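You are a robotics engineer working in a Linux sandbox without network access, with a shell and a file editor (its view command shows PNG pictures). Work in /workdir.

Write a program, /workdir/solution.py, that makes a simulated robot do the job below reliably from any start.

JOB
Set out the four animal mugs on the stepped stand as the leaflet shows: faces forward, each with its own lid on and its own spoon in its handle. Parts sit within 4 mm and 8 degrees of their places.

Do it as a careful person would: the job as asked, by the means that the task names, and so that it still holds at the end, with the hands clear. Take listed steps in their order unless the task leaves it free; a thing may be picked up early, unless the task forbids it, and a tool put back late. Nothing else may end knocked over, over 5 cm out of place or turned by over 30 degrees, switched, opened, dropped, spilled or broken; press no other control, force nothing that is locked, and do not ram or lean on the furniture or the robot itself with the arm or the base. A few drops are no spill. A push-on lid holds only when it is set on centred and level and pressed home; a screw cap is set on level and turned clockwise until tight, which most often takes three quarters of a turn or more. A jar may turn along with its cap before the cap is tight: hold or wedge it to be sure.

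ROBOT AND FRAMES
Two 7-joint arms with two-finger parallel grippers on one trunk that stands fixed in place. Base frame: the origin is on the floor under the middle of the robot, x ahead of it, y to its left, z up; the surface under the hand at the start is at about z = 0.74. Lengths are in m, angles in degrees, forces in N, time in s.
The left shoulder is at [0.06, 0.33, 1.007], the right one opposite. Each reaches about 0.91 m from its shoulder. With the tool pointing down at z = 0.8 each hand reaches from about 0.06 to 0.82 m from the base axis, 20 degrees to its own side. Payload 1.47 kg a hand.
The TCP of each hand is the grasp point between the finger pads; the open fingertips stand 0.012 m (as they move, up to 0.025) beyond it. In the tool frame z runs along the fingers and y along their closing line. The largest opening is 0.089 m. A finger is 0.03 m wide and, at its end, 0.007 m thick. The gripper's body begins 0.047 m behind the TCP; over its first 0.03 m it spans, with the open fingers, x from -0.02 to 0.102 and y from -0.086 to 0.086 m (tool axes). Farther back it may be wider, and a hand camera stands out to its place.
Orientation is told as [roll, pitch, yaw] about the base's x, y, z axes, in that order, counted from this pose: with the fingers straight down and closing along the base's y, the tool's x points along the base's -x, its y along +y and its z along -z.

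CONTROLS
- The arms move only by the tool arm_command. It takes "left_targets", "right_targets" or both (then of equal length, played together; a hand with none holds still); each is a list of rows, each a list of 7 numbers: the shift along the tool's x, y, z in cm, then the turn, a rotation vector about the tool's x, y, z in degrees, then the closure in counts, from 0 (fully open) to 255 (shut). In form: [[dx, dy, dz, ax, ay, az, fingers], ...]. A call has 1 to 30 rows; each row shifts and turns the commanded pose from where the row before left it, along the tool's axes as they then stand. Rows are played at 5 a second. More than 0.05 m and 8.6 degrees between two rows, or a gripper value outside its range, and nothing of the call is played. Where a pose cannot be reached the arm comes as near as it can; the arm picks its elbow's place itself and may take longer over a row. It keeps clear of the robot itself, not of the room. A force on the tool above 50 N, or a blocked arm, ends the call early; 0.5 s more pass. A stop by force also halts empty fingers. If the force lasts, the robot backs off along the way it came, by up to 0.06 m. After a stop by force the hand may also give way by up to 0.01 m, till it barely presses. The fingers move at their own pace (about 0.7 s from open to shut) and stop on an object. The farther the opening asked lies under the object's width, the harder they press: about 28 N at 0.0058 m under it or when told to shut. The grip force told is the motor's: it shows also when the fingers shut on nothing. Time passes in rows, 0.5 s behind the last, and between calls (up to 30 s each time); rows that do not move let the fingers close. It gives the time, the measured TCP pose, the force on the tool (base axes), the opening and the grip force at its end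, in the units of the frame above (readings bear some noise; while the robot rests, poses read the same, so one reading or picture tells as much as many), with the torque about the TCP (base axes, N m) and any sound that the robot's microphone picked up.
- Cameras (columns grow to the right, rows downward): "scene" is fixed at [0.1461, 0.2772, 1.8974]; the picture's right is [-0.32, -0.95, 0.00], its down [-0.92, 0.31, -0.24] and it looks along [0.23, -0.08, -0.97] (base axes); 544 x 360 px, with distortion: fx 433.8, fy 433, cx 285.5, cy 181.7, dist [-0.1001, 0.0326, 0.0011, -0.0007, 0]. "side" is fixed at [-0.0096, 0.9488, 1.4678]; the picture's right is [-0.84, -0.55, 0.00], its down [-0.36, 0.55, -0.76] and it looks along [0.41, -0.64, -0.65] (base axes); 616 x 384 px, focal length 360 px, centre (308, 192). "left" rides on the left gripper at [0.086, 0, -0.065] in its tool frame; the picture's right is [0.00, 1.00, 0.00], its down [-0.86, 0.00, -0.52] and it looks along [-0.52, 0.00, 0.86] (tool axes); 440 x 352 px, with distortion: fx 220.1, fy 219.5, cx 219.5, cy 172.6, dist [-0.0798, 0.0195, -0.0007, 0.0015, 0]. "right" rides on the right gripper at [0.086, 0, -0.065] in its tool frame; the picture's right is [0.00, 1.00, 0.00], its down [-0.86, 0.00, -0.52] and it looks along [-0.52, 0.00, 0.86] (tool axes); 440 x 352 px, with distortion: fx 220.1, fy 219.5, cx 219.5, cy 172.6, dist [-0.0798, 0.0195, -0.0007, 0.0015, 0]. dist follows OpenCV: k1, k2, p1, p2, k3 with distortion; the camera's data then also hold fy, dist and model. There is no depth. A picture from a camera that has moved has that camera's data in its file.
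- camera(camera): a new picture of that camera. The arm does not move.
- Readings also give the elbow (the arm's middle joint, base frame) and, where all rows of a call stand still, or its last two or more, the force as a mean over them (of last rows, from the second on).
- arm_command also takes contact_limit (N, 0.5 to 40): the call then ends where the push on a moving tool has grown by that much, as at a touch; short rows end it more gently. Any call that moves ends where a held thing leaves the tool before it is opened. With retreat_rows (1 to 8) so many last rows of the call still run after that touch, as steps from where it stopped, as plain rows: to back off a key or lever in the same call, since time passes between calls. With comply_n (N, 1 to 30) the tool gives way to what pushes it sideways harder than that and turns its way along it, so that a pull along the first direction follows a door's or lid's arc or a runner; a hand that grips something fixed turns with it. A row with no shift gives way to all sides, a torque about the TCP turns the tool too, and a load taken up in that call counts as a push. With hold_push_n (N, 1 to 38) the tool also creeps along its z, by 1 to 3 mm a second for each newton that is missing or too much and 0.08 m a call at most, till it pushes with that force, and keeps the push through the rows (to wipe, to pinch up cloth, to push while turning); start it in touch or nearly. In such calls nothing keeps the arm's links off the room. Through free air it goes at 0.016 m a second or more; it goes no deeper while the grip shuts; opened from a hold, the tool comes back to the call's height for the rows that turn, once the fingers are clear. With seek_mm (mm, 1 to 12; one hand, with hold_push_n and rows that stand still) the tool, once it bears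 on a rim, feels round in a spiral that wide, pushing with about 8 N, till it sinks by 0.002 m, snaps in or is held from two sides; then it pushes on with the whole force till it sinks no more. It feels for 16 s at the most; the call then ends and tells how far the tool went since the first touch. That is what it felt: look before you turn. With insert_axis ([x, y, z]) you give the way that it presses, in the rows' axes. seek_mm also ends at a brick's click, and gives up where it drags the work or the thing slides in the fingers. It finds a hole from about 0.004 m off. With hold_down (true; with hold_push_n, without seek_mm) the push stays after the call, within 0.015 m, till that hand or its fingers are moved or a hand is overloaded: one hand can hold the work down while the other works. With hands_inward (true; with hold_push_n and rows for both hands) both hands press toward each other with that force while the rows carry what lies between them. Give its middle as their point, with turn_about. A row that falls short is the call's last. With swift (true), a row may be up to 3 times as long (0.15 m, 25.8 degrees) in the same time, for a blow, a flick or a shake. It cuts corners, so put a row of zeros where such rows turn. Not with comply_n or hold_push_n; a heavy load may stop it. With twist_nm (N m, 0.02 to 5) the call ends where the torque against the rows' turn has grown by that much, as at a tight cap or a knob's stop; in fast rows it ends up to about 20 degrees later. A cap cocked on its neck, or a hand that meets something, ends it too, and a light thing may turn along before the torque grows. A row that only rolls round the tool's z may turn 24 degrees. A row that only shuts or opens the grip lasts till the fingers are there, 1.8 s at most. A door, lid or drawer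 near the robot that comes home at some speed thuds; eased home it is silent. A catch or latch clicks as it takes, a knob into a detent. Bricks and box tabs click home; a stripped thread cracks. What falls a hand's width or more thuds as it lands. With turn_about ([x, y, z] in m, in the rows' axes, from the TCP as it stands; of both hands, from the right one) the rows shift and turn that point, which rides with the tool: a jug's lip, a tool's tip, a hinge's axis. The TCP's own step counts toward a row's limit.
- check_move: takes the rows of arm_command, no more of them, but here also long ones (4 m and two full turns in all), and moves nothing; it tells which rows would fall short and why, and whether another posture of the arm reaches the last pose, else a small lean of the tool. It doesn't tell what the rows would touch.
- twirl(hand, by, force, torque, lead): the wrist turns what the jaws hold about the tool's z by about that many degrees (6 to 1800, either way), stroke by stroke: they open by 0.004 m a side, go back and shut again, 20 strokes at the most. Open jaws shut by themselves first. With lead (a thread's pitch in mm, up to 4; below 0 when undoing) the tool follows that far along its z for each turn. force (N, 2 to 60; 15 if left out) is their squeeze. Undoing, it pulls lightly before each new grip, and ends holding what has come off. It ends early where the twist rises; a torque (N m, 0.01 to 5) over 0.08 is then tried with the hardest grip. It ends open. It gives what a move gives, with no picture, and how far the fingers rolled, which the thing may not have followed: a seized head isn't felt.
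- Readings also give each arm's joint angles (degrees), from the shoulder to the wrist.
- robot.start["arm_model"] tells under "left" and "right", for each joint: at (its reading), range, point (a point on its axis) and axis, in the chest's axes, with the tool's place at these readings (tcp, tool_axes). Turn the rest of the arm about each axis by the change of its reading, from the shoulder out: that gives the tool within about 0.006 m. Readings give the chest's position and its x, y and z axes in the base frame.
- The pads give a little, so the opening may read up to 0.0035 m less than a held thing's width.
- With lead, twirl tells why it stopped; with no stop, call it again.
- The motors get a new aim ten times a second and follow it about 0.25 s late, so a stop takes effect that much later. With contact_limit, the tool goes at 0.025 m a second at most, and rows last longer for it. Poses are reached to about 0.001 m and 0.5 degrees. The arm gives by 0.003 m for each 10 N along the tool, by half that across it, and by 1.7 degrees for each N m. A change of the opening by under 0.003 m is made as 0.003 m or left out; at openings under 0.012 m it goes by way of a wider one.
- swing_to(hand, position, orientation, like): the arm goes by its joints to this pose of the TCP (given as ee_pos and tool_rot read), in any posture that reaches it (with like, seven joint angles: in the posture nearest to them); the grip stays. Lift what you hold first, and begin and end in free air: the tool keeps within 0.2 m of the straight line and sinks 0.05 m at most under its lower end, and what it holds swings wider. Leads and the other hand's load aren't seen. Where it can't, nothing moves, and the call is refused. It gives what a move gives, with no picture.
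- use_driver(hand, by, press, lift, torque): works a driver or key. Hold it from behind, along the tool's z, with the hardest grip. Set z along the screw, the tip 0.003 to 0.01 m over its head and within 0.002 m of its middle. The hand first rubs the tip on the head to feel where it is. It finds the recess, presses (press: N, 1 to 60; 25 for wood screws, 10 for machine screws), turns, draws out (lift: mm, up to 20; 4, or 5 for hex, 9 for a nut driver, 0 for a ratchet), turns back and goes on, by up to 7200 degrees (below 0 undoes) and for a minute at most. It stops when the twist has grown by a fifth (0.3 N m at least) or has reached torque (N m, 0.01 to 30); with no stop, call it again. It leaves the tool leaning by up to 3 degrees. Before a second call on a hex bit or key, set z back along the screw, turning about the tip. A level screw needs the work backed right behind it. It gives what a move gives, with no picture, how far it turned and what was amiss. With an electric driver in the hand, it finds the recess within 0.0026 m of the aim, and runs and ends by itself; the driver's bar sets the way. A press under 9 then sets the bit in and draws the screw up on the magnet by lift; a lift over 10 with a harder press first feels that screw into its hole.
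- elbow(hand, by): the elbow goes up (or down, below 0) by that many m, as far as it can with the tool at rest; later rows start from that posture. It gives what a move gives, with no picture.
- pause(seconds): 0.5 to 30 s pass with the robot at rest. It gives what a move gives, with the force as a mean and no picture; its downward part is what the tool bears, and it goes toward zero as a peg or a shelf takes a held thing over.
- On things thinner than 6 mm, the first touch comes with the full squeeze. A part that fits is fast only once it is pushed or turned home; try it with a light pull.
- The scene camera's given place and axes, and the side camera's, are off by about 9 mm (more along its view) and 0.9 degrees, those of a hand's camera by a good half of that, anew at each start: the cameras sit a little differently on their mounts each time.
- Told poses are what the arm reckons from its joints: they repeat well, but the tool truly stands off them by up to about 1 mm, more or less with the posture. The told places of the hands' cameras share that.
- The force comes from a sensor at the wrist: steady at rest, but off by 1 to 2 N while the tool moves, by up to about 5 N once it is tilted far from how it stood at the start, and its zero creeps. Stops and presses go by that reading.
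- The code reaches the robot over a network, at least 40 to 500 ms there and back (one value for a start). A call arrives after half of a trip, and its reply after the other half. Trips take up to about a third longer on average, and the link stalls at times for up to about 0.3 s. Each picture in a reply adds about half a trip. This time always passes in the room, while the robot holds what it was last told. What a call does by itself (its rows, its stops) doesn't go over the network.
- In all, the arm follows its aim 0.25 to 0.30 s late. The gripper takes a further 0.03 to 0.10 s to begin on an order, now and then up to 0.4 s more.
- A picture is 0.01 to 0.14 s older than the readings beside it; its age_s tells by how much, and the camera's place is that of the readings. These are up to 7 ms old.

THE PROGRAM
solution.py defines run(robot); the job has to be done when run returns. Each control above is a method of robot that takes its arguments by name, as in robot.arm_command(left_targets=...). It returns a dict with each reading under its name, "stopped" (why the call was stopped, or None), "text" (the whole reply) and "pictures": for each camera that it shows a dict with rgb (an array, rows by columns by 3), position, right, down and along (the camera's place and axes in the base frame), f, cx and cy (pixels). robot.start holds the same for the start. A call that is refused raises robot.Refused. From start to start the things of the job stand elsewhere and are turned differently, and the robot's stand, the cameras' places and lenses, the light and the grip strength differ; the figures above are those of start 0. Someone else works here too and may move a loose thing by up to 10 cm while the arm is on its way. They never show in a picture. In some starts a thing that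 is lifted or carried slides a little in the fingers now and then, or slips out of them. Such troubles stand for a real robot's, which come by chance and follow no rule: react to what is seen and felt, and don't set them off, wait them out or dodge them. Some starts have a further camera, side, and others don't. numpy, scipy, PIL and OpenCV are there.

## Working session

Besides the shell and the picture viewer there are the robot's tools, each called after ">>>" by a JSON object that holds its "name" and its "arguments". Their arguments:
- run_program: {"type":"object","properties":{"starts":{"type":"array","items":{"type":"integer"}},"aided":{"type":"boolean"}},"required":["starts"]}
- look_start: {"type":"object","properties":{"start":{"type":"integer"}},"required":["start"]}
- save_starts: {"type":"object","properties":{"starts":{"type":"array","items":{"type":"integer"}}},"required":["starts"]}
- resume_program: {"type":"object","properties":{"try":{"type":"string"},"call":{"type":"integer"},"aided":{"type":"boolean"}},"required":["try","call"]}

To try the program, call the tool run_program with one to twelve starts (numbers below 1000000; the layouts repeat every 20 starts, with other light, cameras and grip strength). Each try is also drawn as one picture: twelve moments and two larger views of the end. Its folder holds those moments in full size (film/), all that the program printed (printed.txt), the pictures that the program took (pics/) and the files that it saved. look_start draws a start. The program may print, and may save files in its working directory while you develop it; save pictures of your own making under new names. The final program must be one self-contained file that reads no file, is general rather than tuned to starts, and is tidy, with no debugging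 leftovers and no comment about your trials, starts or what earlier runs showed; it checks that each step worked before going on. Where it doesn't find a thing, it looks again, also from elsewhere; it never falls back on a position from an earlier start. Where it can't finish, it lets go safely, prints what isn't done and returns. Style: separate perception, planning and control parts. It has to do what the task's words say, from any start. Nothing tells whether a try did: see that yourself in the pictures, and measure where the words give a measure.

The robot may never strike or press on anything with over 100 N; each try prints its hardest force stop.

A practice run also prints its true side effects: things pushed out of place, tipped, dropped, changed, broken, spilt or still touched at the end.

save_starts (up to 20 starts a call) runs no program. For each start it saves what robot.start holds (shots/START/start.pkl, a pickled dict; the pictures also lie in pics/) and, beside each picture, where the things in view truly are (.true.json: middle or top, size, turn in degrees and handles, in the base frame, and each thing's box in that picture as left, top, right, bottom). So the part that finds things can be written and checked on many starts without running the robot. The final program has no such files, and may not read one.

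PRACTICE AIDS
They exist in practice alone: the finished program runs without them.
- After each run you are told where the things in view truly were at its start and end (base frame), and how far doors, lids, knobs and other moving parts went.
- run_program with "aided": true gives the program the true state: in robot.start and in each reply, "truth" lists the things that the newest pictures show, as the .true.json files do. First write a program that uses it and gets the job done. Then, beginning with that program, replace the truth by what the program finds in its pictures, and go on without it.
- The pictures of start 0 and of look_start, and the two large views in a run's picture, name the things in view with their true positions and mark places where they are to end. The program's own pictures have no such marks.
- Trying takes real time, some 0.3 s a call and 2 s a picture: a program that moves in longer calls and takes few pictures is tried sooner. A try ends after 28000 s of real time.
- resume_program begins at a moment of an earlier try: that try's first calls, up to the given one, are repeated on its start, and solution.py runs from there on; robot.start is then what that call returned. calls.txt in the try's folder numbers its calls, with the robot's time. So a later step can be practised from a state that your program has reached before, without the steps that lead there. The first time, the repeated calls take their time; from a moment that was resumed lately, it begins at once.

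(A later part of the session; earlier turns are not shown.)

View /workdir/v/a.png

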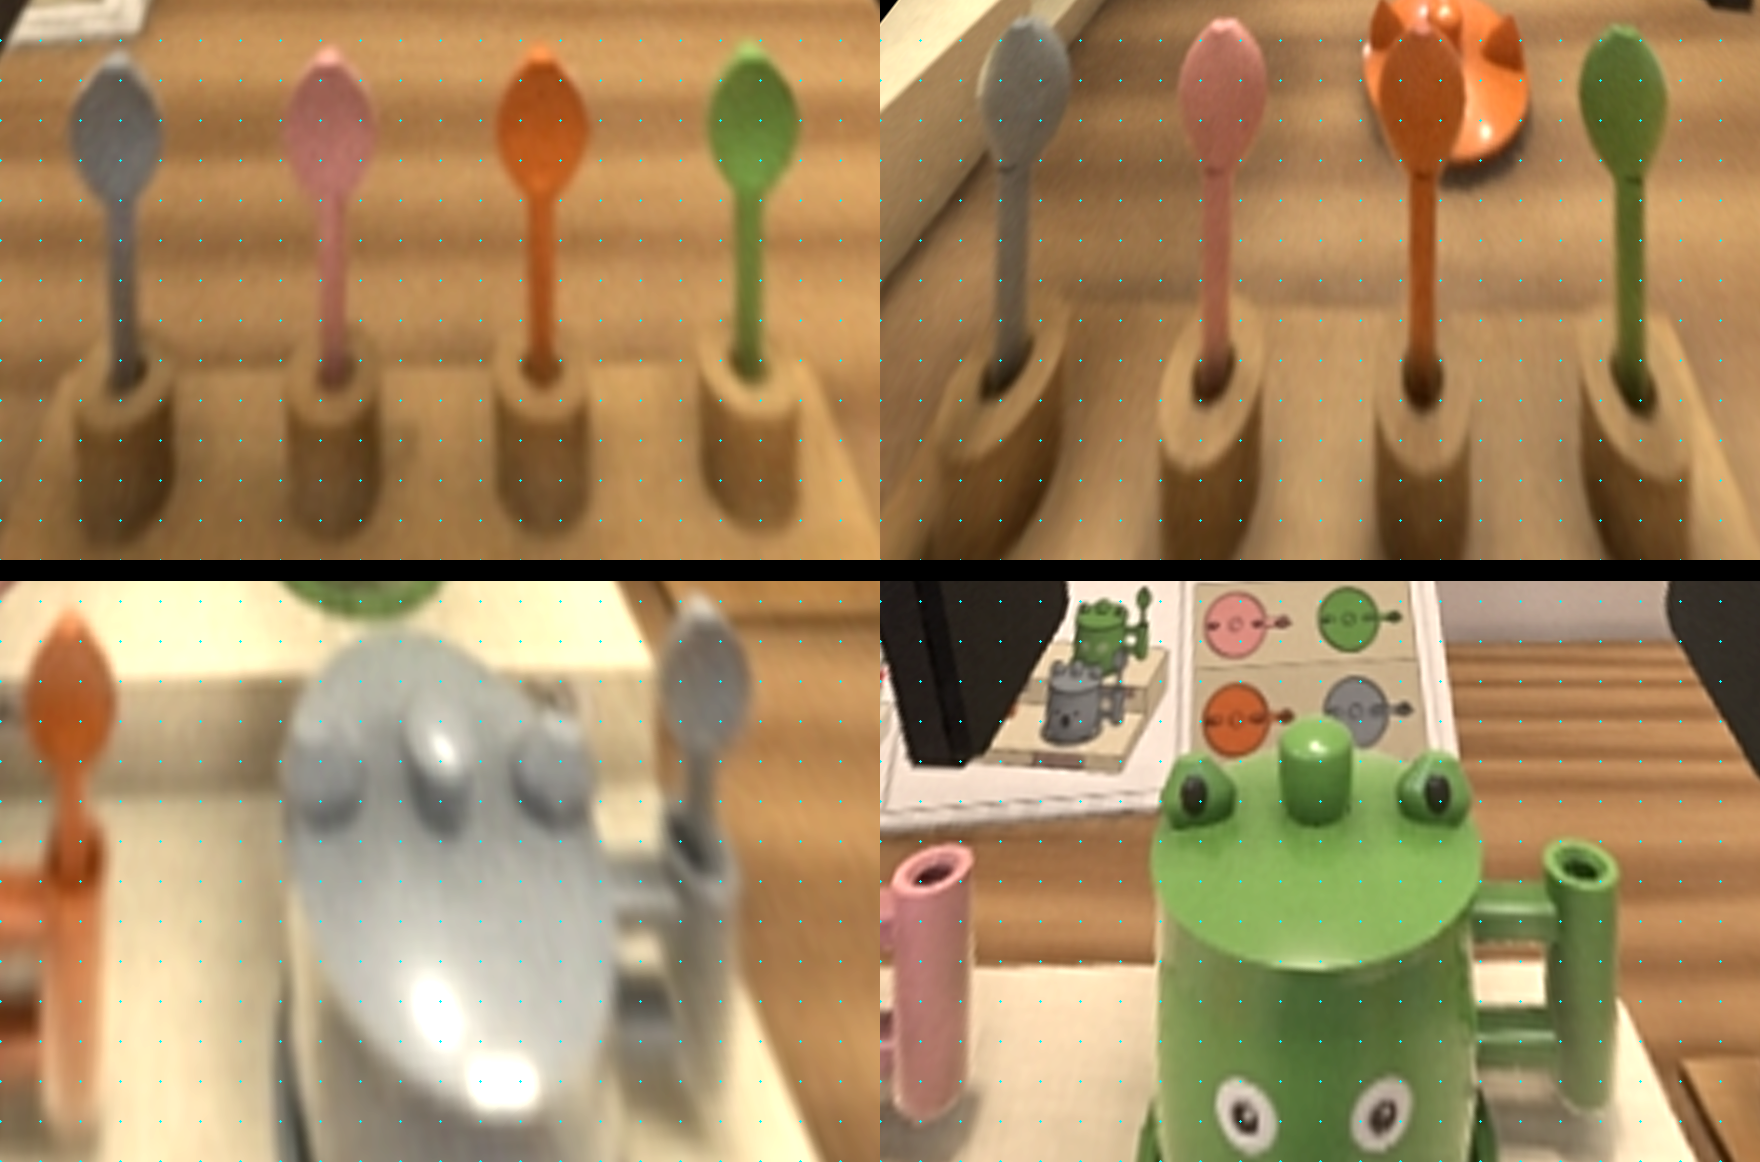

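```bash
cd /workdir && ls -la . src && cat src/a_geometry.py
```

```text
.:
total 152
drwxr-xr-x  8 agent agent  4096 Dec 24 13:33 .
drwxr-xr-x 22 root  root   4096 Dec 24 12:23 ..
-rw-r--r--  1 agent agent  1215 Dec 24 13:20 anom.py
-rw-r--r--  1 agent agent   592 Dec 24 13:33 data.py
-rw-r--r--  1 agent agent  7823 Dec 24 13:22 dev_job1.py
-rw-r--r--  1 agent agent  4503 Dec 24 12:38 explore_base.py
-rw-r--r--  1 agent agent  1049 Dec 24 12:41 fing.py
-rw-r--r--  1 agent agent  1863 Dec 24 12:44 fit_lid.py
-rw-r--r--  1 agent agent  1681 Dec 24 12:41 fit_mug.py
-rw-r--r--  1 agent agent  1995 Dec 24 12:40 fit_stand.py
-rw-r--r--  1 agent agent  1307 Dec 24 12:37 kin.py
-rw-r--r--  1 agent agent   757 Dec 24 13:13 logs.py
-rw-r--r--  1 agent agent   320 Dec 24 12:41 mount0.npy
-rw-r--r--  1 agent agent  1922 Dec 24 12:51 obst.py
drwxr-xr-x  2 agent agent  4096 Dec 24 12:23 pics
drwxr-xr-x 25 agent agent  4096 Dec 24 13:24 runs
-rw-r--r--  1 agent agent   411 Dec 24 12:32 sheet.py
drwxr-xr-x 32 agent agent  4096 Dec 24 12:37 shots
-rw-r--r--  1 agent agent 37601 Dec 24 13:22 solution.py
drwxr-xr-x  2 agent agent  4096 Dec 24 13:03 src
drwxr-xr-x  3 agent agent  4096 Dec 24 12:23 start0
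-rw-r--r--  1 agent agent  1206 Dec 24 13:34 t1.py
-rw-r--r--  1 agent agent  1535 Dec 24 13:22 t_plan.py
-rw-r--r--  1 agent agent   171 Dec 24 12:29 truth.py
-rw-r--r--  1 agent agent   693 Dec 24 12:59 truthworld.py
drwxr-xr-x  2 agent agent  4096 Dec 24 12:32 v
-rw-r--r--  1 agent agent  2836 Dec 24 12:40 vis0.py

src:
total 44
drwxr-xr-x 2 agent agent  4096 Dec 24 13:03 .
drwxr-xr-x 8 agent agent  4096 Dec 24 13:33 ..
-rw-r--r-- 1 agent agent  6852 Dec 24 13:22 a_geometry.py
-rw-r--r-- 1 agent agent 17590 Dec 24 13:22 c_planning.py
-rw-r--r-- 1 agent agent  4643 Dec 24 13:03 d_control.py
"""Set out four animal mugs, with their lids and spoons, on the stepped stand.

Parts: geometry (poses, shapes, the display), perception (models fitted to the
hand cameras' pictures), planning (reach, clearance, grasps), control (the
hands) and the job that ties them together. Units are metres and radians.
"""
import itertools
from dataclasses import dataclass, field

import cv2
import numpy as np
from scipy.ndimage import gaussian_filter1d
from scipy.optimize import least_squares, linear_sum_assignment
from scipy.spatial.transform import Rotation

# =============================================================================
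# Geometry
# =============================================================================

DEG = np.pi / 180
UP = np.array([0.0, 0.0, 1.0])


def shift(x=0.0, y=0.0, z=0.0):
    pose = np.eye(4)
    pose[:3, 3] = x, y, z
    return pose


def turn(x=0.0, y=0.0, z=0.0):
    """The pose that turns by the given rotation vector."""
    pose = np.eye(4)
    pose[:3, :3] = cv2.Rodrigues(np.array([x, y, z], float))[0]
    return pose


def upright(x, y, z, yaw):
    return shift(x, y, z) @ turn(z=yaw)


def nudge(step):
    """The pose of a six-vector: shift, then rotation vector."""
    return shift(*step[:3]) @ turn(*step[3:])


def inverse(pose):
    return np.linalg.inv(pose)


def carry(pose, points):
    """Points given in the frame of a pose (or of a stack of poses), in its parent frame."""
    return points @ np.swapaxes(pose[..., :3, :3], -1, -2) + (
        pose[..., None, :3, 3] if np.ndim(points) > 1 else pose[..., :3, 3])


def rotvec_of(pose):
    return Rotation.from_matrix(pose[..., :3, :3]).as_rotvec()


def yaw_of(pose):
    return np.arctan2(pose[1, 0] - pose[0, 1], pose[0, 0] + pose[1, 1])


def tilt_of(pose):
    return np.arccos(np.clip(pose[2, 2], -1, 1))


def apart(a, b):
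    """Distance and angle between two poses."""
    between = inverse(a) @ b
    return np.linalg.norm(between[:3, 3]), np.linalg.norm(rotvec_of(between))


def blend(a, b, fractions):
    """Poses on the straight way from a to b."""
    axis = rotvec_of(inverse(a) @ b)
    return np.array([shift(*(f * (b - a)[:3, 3])) @ a @ turn(*(f * axis)) for f in fractions])


def wrap(angle):
    return (angle + np.pi) % (2 * np.pi) - np.pi


def unit(vectors):
    return vectors / np.maximum(np.linalg.norm(vectors, axis=-1, keepdims=True), 1e-12)


def grid(*axes):
    return np.stack(np.meshgrid(*axes, indexing="ij"), -1).reshape(-1, len(axes))


def circle(x, y, z, radius, count):
    angles = np.arange(count) * 2 * np.pi / count
    return np.c_[x + radius * np.cos(angles), y + radius * np.sin(angles), np.full(count, z)]


# A part's frame has its origin under its middle, x to the viewer's right (where
# the handle is) and its face toward -y. The stand's frame is laid out alike.
TABLE = 0.74
ANIMALS = ("frog", "bunny", "koala", "fox")  # in the leaflet's order: upper step first
RINGS = {"bunny": (-0.095, 0.060, 0.062), "frog": (0.060, 0.060, 0.062),
         "fox": (-0.095, -0.055, 0.024), "koala": (0.060, -0.055, 0.024)}
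RING_RADIUS = 0.039
STAND_HALF = (0.15, 0.115)
STEP_HEIGHTS = (0.024, 0.062)
MUG_HEIGHT, MUG_RADIUS, MUG_BORE = 0.072, 0.0368, 0.0328
TUBE_X, TUBE_TOP, TUBE_RADIUS, TUBE_BORE = 0.064, 0.068, 0.0085, 0.0053
LID_RADIUS, LID_EDGE, LID_SEAT = 0.0389, 0.0115, 0.065
KNOB_RADIUS, KNOB_TOP = 0.0085, 0.037
SPOON_LENGTH, SPOON_SEAT = 0.110, 0.020
SOCKET_FLOOR, SOCKET_TOP, SOCKET_PITCH = 0.008, 0.036, 0.052
LEAFLET_SIZE, LEAFLET_LEAN = (0.42, 0.305), 29.8 * DEG
CARTON_SIZE = (0.26, 0.17, 0.12)


def slab(x, y, z, rounding=0.0, frame=np.eye(4)):
    """A solid over the given spans whose upright edges are rounded."""
    spans = np.array([x, y, z], float)
    return frame @ shift(*spans.mean(1)), np.diff(spans)[:, 0] / 2, rounding


def drum(radius, z, x=0.0):
    return slab((x - radius, x + radius), (-radius, radius), z, radius)


SOLIDS = {
    "mug": [drum(MUG_RADIUS, (0, MUG_HEIGHT)),
            slab((0.03, TUBE_X + TUBE_RADIUS), (-TUBE_RADIUS, TUBE_RADIUS), (0.01, TUBE_TOP), 0.008)],
    "lid": [drum(LID_RADIUS, (0.006, 0.015)), drum(KNOB_RADIUS, (0, KNOB_TOP)),
            slab((0.02, 0.04), (-0.005, 0.005), (0.012, 0.042), 0.004),
            slab((-0.04, -0.02), (-0.005, 0.005), (0.012, 0.042), 0.004)],
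    "spoon": [drum(0.0035, (0, 0.08)), slab((-0.012, 0.012), (-0.004, 0.004), (0.075, SPOON_LENGTH))],
    "stand": [slab((-0.15, 0.15), (-0.115, 0.115), (0, STEP_HEIGHTS[0])),
              slab((-0.15, 0.15), (0, 0.115), (0, STEP_HEIGHTS[1]))],
    "block": [slab((-0.105, 0.105), (-0.028, 0.028), (0, 0.014)),
              slab((-0.09, 0.09), (-0.012, 0.012), (0, SOCKET_TOP), 0.012)],
    "leaflet": [slab((-0.215, 0.215), (-0.005, 0.2), (0, LEAFLET_SIZE[1]), 0, turn(x=-LEAFLET_LEAN))],
    "carton": [slab((-0.135, 0.135), (0, CARTON_SIZE[1]), (0, CARTON_SIZE[2]))],
    "arm base": [drum(0.075, (-0.27, -0.06)), drum(0.12, (-0.06, 0.3))],
}


@dataclass(eq=False)
class Thing:
    kind: str
    animal: str = None
    pose: np.ndarray = None  # None while its place is unknown

    def __str__(self):
        return f"{self.animal} {self.kind}" if self.animal else self.kind


class World:
    """What is known of the things on the table."""

    def __init__(self, shoulders):
        self.parts = [Thing(kind, animal) for kind in ("mug", "lid", "spoon") for animal in ANIMALS]
        self.stand, self.block = Thing("stand"), Thing("block")
        self.leaflet, self.carton = Thing("leaflet"), Thing("carton")
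        self.things = self.parts + [self.stand, self.block, self.leaflet, self.carton]
        self.things += [Thing("arm base", pose=shift(*shoulder)) for shoulder in shoulders]

    def part(self, kind, animal):
        return next(p for p in self.parts if (p.kind, p.animal) == (kind, animal))

    def known(self, without=()):
        return [t for t in self.things if t.pose is not None and t not in without]

    def base_of(self, part):
        """The thing that a part is set on."""
        return self.stand if part.kind == "mug" else self.part("mug", part.animal)

    def goal_of(self, part):
        seat = {"mug": RINGS[part.animal], "lid": (0, 0, LID_SEAT), "spoon": (TUBE_X, 0, SPOON_SEAT)}
        return self.base_of(part).pose @ shift(*seat[part.kind])


class Setback(Exception):
    """A step did not work out; the job looks again and makes a new plan."""


# The hand. FINGERS_DOWN is the tool's orientation at roll, pitch and yaw zero.
FINGERS_DOWN = np.diag([-1.0, 1.0, -1.0, 1.0])
CAMERA_TILT = 31.1 * DEG
CAMERA_ON_TOOL = shift(0.086, 0, -0.065) @ turn(y=-CAMERA_TILT) @ turn(z=90 * DEG)
WIDE_OPEN = 0.0889


def tip_reach(opening):
    """How far the fingertips stand beyond the TCP; they swing out as they close."""
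    return np.sqrt(0.055 ** 2 - (0.035465 - (WIDE_OPEN - opening) / 2) ** 2) - 0.030039
```

```bash
cd /workdir && cat src/c_planning.py
```

```text
# =============================================================================
# Planning
# =============================================================================

class Arm:
    """Kinematics of one arm, solved with the upper arm's roll held at zero."""

    def __init__(self, model, chest):
        self.zero = np.radians(model["at"])
        self.limits = np.radians(model["range"]) + np.array([6, -6]) * DEG
        self.limits[3, 0] = 32 * DEG  # the elbow stays bent, so that short moves stay precise
        self.points = np.array(model["point"]) + chest
        self.axes = unit(np.array(model["axis"], float))
        self.cross = np.array([np.cross(np.eye(3), axis) for axis in self.axes])
        self.tool = shift(*(np.array(model["tcp"]) + chest))
        self.tool[:3, :3] = Rotation.from_matrix(np.array(model["tool_axes"]).T).as_matrix()
        self.shoulder = self.points[0]
        self.sense = np.sign(self.axes[0, 2])

    def forward(self, joints):
        """Tool poses, and each joint's point and axis, for rows of joint angles."""
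        moved = np.tile(np.eye(4), (len(joints), 1, 1))
        points, axes = [], []
        for j, (point, axis, cross) in enumerate(zip(self.points, self.axes, self.cross)):
            points.append(carry(moved, point))
            axes.append(moved[:, :3, :3] @ axis)
            angle = (joints[:, j] - self.zero[j])[:, None, None]
            step = np.tile(np.eye(4), (len(joints), 1, 1))
            step[:, :3, :3] += np.sin(angle) * cross + (1 - np.cos(angle)) * (cross @ cross)
            step[:, :3, 3] = point - step[:, :3, :3] @ point
            moved = moved @ step
        return moved @ self.tool, np.stack(points, 1), np.stack(axes, 1)

    def solve(self, poses, seed=None):
        """Joint angles for a stack of tool poses, and which of them are within reach."""
        joints = np.zeros((len(poses), 7))
        if seed is None:
            wrist = carry(poses, np.array([0, 0, -0.247])) - self.shoulder
            bearing = np.arctan2(wrist[:, 1], wrist[:, 0])
            yaw = np.arctan2(-poses[:, 0, 1], poses[:, 1, 1])
            joints[:] = 0, 0.2, 0, 1.9, 0, 1.1, 0
            joints[:, 0] = self.sense * bearing
            joints[:, 6] = self.sense * wrap(np.pi - yaw + bearing)
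        else:
            joints[:] = seed
        miss = np.ones(len(poses))
        busy = np.arange(len(poses))
        for _ in range(25):
            tool, points, axes = self.forward(joints[busy])
            error = np.c_[poses[busy, :3, 3] - tool[:, :3, 3],
                          0.3 * rotvec_of(poses[busy] @ inverse(tool))]
            miss[busy] = np.linalg.norm(error, axis=1)
            rates = np.concatenate([np.cross(axes, tool[:, None, :3, 3] - points), 0.3 * axes], 2)
            rates[:, 2] = 0
            normal = rates.transpose(0, 2, 1) @ rates + 1e-4 * np.eye(6)
            step = (rates @ np.linalg.solve(normal, error[..., None]))[..., 0]
            joints[busy] += step / np.maximum(1, np.abs(step).max(1, keepdims=True) / 0.4)
            busy = busy[miss[busy] > 1e-4]
            if not len(busy):
                break
        if seed is None:
            joints[:, 6] = wrap(joints[:, 6])
        return joints, (miss < 5e-4) & self.allows(joints)

    def allows(self, joints):
        within = ((joints > self.limits[:, 0]) & (joints < self.limits[:, 1])).all(1)
        unfolded = (joints[:, 3] < 166 * DEG) & (joints[:, 5] > 8 * DEG) & (np.abs(joints[:, 4]) < 95 * DEG)
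        return within & unfolded


def hand_points(opening):
    """Points on the hand in the tool frame: the fingers and the bulk behind them."""
    tip, half = tip_reach(opening), opening / 2
    outline = [(0, 0), (0.007, 0), (0, -0.012), (0.008, -0.012), (0, -0.024), (0.011, -0.024), (0, -0.037),
               (0.014, -0.035), (0.023, -0.043), (0.032, -0.051), (0.042, -0.059), (0.042, -0.075),
               (0.016, -0.055)]
    fingers = [(x, side * (half + y), tip + z)
               for y, z in outline for x in (-0.015, -0.005, 0.005, 0.015) for side in (-1, 1)]
    palm = grid((-0.03, 0, 0.03), (-0.04, -0.02, 0, 0.02, 0.04), (-0.06,))
    camera = grid((0.045, 0.064, 0.083, 0.102), (-0.024, -0.008, 0.008, 0.024), (-0.047, -0.09))
    wrist = [circle(0, 0, z, 0.055, 10) for z in (-0.09, -0.12, -0.16, -0.2, -0.25)]
    return np.vstack([fingers, palm, camera, *wrist])


def solid_points(kind):
    """Points on the outside of a part, in its frame."""
    points = []
    for frame, half, rounding in SOLIDS[kind]:
        around = circle(0, 0, 0, 1, 16 if half[0] > 0.02 else 8)
        around[:, :2] = np.sign(np.round(around[:, :2], 6)) * (half[:2] - rounding) + around[:, :2] * rounding
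        levels = np.linspace(-half[2], half[2], 2 + int(half[2] / 0.012))
        points += [carry(frame, around + z * UP) for z in levels]
    return np.vstack(points)


def clearance(points, things, table=True):
    """For each set of points (the last but one axis), its distance from the things and the table."""
    gap = np.minimum(points[..., 2] - TABLE if table else np.ones(points.shape[:-1]), 0.06)
    for thing in things:
        for frame, half, rounding in SOLIDS[thing.kind]:
            pose = thing.pose @ frame
            near = ((points - pose[:3, 3]) ** 2).sum(-1) < (np.linalg.norm(half) + 0.06) ** 2
            over = np.abs((points[near] - pose[:3, 3]) @ pose[:3, :3]) - half
            flat = over[:, :2] + rounding
            flat = np.linalg.norm(np.maximum(flat, 0), axis=1) + np.minimum(flat.max(1), 0) - rounding
            both = np.c_[flat, over[:, 2]]
            gap[near] = np.minimum(gap[near], np.linalg.norm(np.maximum(both, 0), axis=1)
                                   + np.minimum(both.max(1), 0))
    return gap.min(-1)


@dataclass(frozen=True)
class Handling:
    """How a kind of part is handled."""
    width: float  # between the pads
    opening: float  # of the fingers on the way in and out
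    draw: float  # straight way up that frees the fingers from it, or it from its holder
    insert: float  # straight way down into its seat
    stand_off: float  # above the grasp, where the hand looks before it goes in
    hover: float  # above the goal, where it looks before it sets the part down


HANDLING = {"mug": Handling(0.073, WIDE_OPEN, 0.04, 0.012, 0.08, 0.03),
            "lid": Handling(0.017, 0.040, 0.03, 0.014, 0.07, 0.045),
            "spoon": Handling(0.0063, 0.028, 0.038, 0.057, 0.06, 0.078)}


@dataclass(eq=False)
class Grasp:
    tool: np.ndarray  # the tool's pose in the part's frame
    cost: float


def grasps_of(kind):
    """The ways to take a part: a spot on it is brought to a spot on the pads."""
    def grasp(height, yaw, lean, pad, cost):
        tool = shift(z=height) @ turn(z=yaw * DEG) @ turn(y=lean * DEG) @ FINGERS_DOWN @ shift(*-np.array(pad))
        return Grasp(tool, cost + abs(lean) / 12)

    tip = tip_reach(HANDLING[kind].width)
    leans = (0, -12, 12, -24, 24, -36, 36)
    if kind == "mug":
        return [grasp(0.060, yaw + side, lean, (0, 0, 0), 0.5 * (side == 0) + abs(yaw) / 60)
                for yaw in range(-50, 51, 10) for side in (180, 0) for lean in leans]
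    if kind == "lid":
        return [grasp(0.030, yaw + side, lean, (lean / 6000, 0, tip - 0.008), abs(yaw) / 12)
                for yaw in (0, -12, 12) for side in (180, 0) for lean in leans]
    return [grasp(0.095, side, lean, (0, 0, tip - 0.012), 0.3 * (side == 180))
            for side in (180, 0) for lean in leans + (-6, 6, -18, 18, -30, 30, -44, 44)]


@dataclass
class Transfer:
    side: str
    grasp: Grasp
    goal: np.ndarray
    cost: float


def look_pose(target, yaw, elevation, distance):
    """The tool pose whose camera looks along yaw, down by elevation, at the target."""
    camera = turn(z=yaw) @ turn(y=elevation + CAMERA_TILT - 90 * DEG) @ FINGERS_DOWN @ CAMERA_ON_TOOL
    return shift(*target) @ camera @ shift(z=-distance) @ inverse(CAMERA_ON_TOOL)


class Planner:
    TRAVEL_GAP = 0.022
    GRASP_GAP = 0.003

    def __init__(self, world, arms):
        self.world, self.arms = world, arms

    def rate(self, side, part, grasps, pose, rise):
        """What each grasp costs with the part at a pose and up to `rise` above it; inf if it is no good."""
        arm = self.arms[side]
        tools = pose @ np.array([g.tool for g in grasps])
        low, good = arm.solve(tools)
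        high, reached = arm.solve(shift(z=rise) @ tools, low)
        good &= reached
        cost = np.full(len(grasps), np.inf)
        if good.any():
            handling, others = HANDLING[part.kind], self.world.known([part])
            gap = 1.0
            for opening, heights in ((handling.opening, np.linspace(0, rise, 3)), (handling.width, (0,))):
                for z in heights:
                    gap = np.minimum(gap, clearance(carry(shift(z=z) @ tools[good], hand_points(opening)), others))
            stretch = np.maximum(0, 1 - np.minimum(low, high)[good, 3] / (62 * DEG))
            wound = np.maximum(0, np.abs(low[good, 6]) / (150 * DEG) - 1)
            cramped = np.maximum(0, 1 - gap / 0.015)
            cost[good] = np.where(gap > self.GRASP_GAP, 6 * stretch + 15 * wound + 5 * cramped ** 2, np.inf)
        return cost

    def rate_pick(self, side, part, grasps, pose):
        return self.rate(side, part, grasps, pose, self.draw_of(part.kind, pose))

    def rate_place(self, side, part, grasps, pose):
        return self.rate(side, part, grasps, pose, max(HANDLING[part.kind].insert, HANDLING[part.kind].draw))

    @staticmethod
    def draw_of(kind, pose):
        """How far a part is lifted straight up; a spoon sits deeper in a handle than in the block."""
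        seated = kind == "spoon" and pose[2, 3] > TABLE + STEP_HEIGHTS[0]
        return HANDLING[kind].insert if seated else HANDLING[kind].draw

    def above(self, side, tool, least, wish):
        """A pose `wish` above the tool's; at the arm's limit, one that is lower or nearer the shoulder."""
        arm = self.arms[side]
        inward = unit((arm.shoulder - tool[:3, 3]) * (1, 1, 0))
        steps = grid(np.linspace(max(wish, least), least, 4), (0, 0.25, 0.5, -0.25))
        poses = np.array([shift(*(z * UP + k * (z - least) * inward)) @ tool for z, k in steps])
        good = arm.solve(poses)[1]
        return poses[np.argmax(good)] if good.any() else poses[-1]

    def transfer(self, part, goal, prefer=None):
        """The best way to bring a part to its goal, or else to a spot from where that can be done."""
        grasps = grasps_of(part.kind)
        own = np.array([g.cost for g in grasps])
        picks = {s: own + self.rate_pick(s, part, grasps, part.pose) for s in self.arms}
        places = {s: self.rate_place(s, part, grasps, goal) for s in self.arms}
        options = [Transfer(s, grasps[i], goal, picks[s][i] + places[s][i] - 1.0 * (s == prefer))
                   for s in self.arms for i in [np.argmin(picks[s] + places[s])]]
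        best = min(options, key=lambda option: option.cost)
        if not np.isfinite(best.cost):
            best = self.relay(part, grasps, picks, {s: own + places[s] for s in self.arms}) or best
        if not np.isfinite(best.cost):
            raise Setback(f"no way to bring the {part} to its place")
        return best

    def free_spots(self, part):
        """Spots where a part can wait: empty handles for a spoon, else room amid the things on the table."""
        others = self.world.known([part])
        if part.kind == "spoon":
            seats = np.array([self.world.goal_of(p)[:3, 3] for p in self.world.parts if p.kind == "spoon"])
            spoons = [t for t in self.world.known() if t.kind == "spoon"]
            return seats[clearance(seats[:, None] + 0.05 * UP, spoons, table=False) > 0.02]
        corners = np.array([t.pose[:2, 3] for t in self.world.known() if t.kind != "arm base"], np.float32)
        outline = cv2.convexHull(corners)
        spots = grid(*(np.arange(lo, hi, 0.03) for lo, hi in zip(corners.min(0), corners.max(0))), [TABLE])
        spots = spots[[cv2.pointPolygonTest(outline, (float(x), float(y)), False) > 0 for x, y, _ in spots]]
        room = np.vstack([circle(0, 0, z, r, 12) for z in (0.012, 0.06) for r in (0.015, 0.045)])
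        return spots[clearance(spots[:, None] + room, others, table=False) > 0.03]

    def relay(self, part, grasps, picks, places):
        """A transfer to a spot on the table from where one of the arms can finish."""
        spots = self.free_spots(part)
        options = []
        for first, second in itertools.product(self.arms, repeat=2):
            ins = [i for i in np.argsort(picks[first])[:4] if np.isfinite(picks[first][i])]
            outs = [i for i in np.argsort(places[second])[:4] if np.isfinite(places[second][i])]
            if not (ins and outs):
                continue
            strain = sum(np.abs(np.linalg.norm((spots - self.arms[s].shoulder)[:, :2], axis=1) - 0.45)
                         for s in (first, second))
            easiest = spots[np.argsort(strain)[:12]]
            for spot, yaw in itertools.product(easiest[::1 + len(easiest) // 5], np.arange(6) * 60 * DEG):
                pose = upright(*spot, yaw)
                down = picks[first][ins] + self.rate_place(first, part, [grasps[i] for i in ins], pose)
                on = places[second][outs] + self.rate_pick(second, part, [grasps[i] for i in outs], pose)
                options.append(Transfer(first, grasps[ins[np.argmin(down)]], pose, down.min() + on.min()))
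        return min(options, key=lambda option: option.cost, default=None)

    def viewpoints(self, side, target, yaw, elevation, distance, slack=40 * DEG, subject=(), radius=0.03):
        """Free poses within reach that have a clear sight of the target, the most like the wish first."""
        changes = grid(np.linspace(-slack, slack, 9), np.array([0, 10, 20, 30, -10]) * DEG, (0, 0.04, 0.09, 0.15))
        poses = np.array([look_pose(target, yaw + a, elevation + e, distance + d) for a, e, d in changes])
        good = self.arms[side].solve(poses)[1]
        poses, cost = poses[good], np.abs(changes[good]) @ (1, 1.5, 6)
        if not len(poses):
            return []
        free = clearance(carry(poses, hand_points(WIDE_OPEN)), self.world.known()) > 0.028
        eyes = (poses @ CAMERA_ON_TOOL)[:, None, None, :3, 3]
        ends = np.vstack([circle(*target, radius, 6), target])[:, None]
        sights = ends + (eyes - ends) * np.linspace(0.05, 0.8, 30)[:, None]
        blocked = (clearance(sights, self.world.known(subject), table=False) < 0.002).mean(1)
        order = np.argsort(cost + 4 * blocked)
        return [poses[i] for i in order if free[i] and blocked[i] < 0.5]

    def route(self, side, start, joints, goal, points, without=()):
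        """A low, clear way: straight up, swings by the joints, straight down to the goal.

        Returns the tool poses at its corners, each with the joints that it is swung to
        or None for a straight move.
        """
        arm, things = self.arms[side], self.world.known(without)
        goal_joints, reached = arm.solve(goal[None])
        if not reached[0]:
            raise Setback(f"the {side} arm cannot reach that pose")

        def gap_of(poses):
            return clearance(carry(poses, points), things).min()

        def exits(pose, seed):
            """Poses above a pose, to or from which a straight move is clear."""
            inward = unit((arm.shoulder - pose[:3, 3]) * (1, 1, 0))
            steps = grid((0, 0.02, 0.04, 0.06, 0.09, 0.12, 0.16, 0.2, 0.25, 0.3), (0, 0.3, -0.3))
            poses = np.array([shift(*(z * (UP + k * inward))) @ pose for z, k in steps])
            solved, good = arm.solve(poses, seed)
            least = min(gap_of(pose[None]) - 0.001, 0.012)
            found = {}
            for (z, _), via, angles in zip(steps[good], poses[good], solved[good]):
                if z not in found and gap_of(blend(pose, via, np.linspace(0, 1, 2 + int(z / 0.02)))) > least:
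                    found[z] = z, via, angles
            return list(found.values()) or [(0.0, pose, seed)]

        def swing(a, b):
            count = 3 + int(np.abs((b - a) * (1, 1, 1, 1, 0.4, 0.4, 0.25)).max() / 0.035)
            return arm.forward(np.linspace(a, b, count))[0]

        best = None
        pairs = itertools.product(exits(start, joints), exits(goal, goal_joints[0]))
        for out, into in sorted(pairs, key=lambda pair: pair[0][0] + pair[1][0]):
            gap = gap_of(swing(out[2], into[2]))
            if best is None or gap > best[0]:
                best = gap, [out, into]
            if gap > self.TRAVEL_GAP:
                break
        gap, (out, into) = best
        stops = [out[2], into[2]]
        if gap < self.TRAVEL_GAP:
            for lean, bend in ((-15, 115), (-35, 125)):
                between = (out[2] + into[2]) / 2
                between[1:6] = np.array([lean, 0, bend, 0, 180 + lean - bend]) * DEG
                detour = min(gap_of(swing(out[2], between)), gap_of(swing(between, into[2])))
                if detour > gap:
                    gap, stops = detour, [out[2], between, into[2]]
        if gap < 0.008:
            raise Setback(f"no clear way for the {side} hand")
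        corners = [(out[1], None)] if out[0] else []
        for a, b in zip(stops, stops[1:]):
            legs = np.linspace(a, b, 2 + int(np.abs(b - a)[:4].max() / (70 * DEG)))[1:]
            corners += zip(arm.forward(legs)[0], legs)
        corners[-1] = into[1], into[2]
        return corners + ([(goal, None)] if into[0] else [])
```

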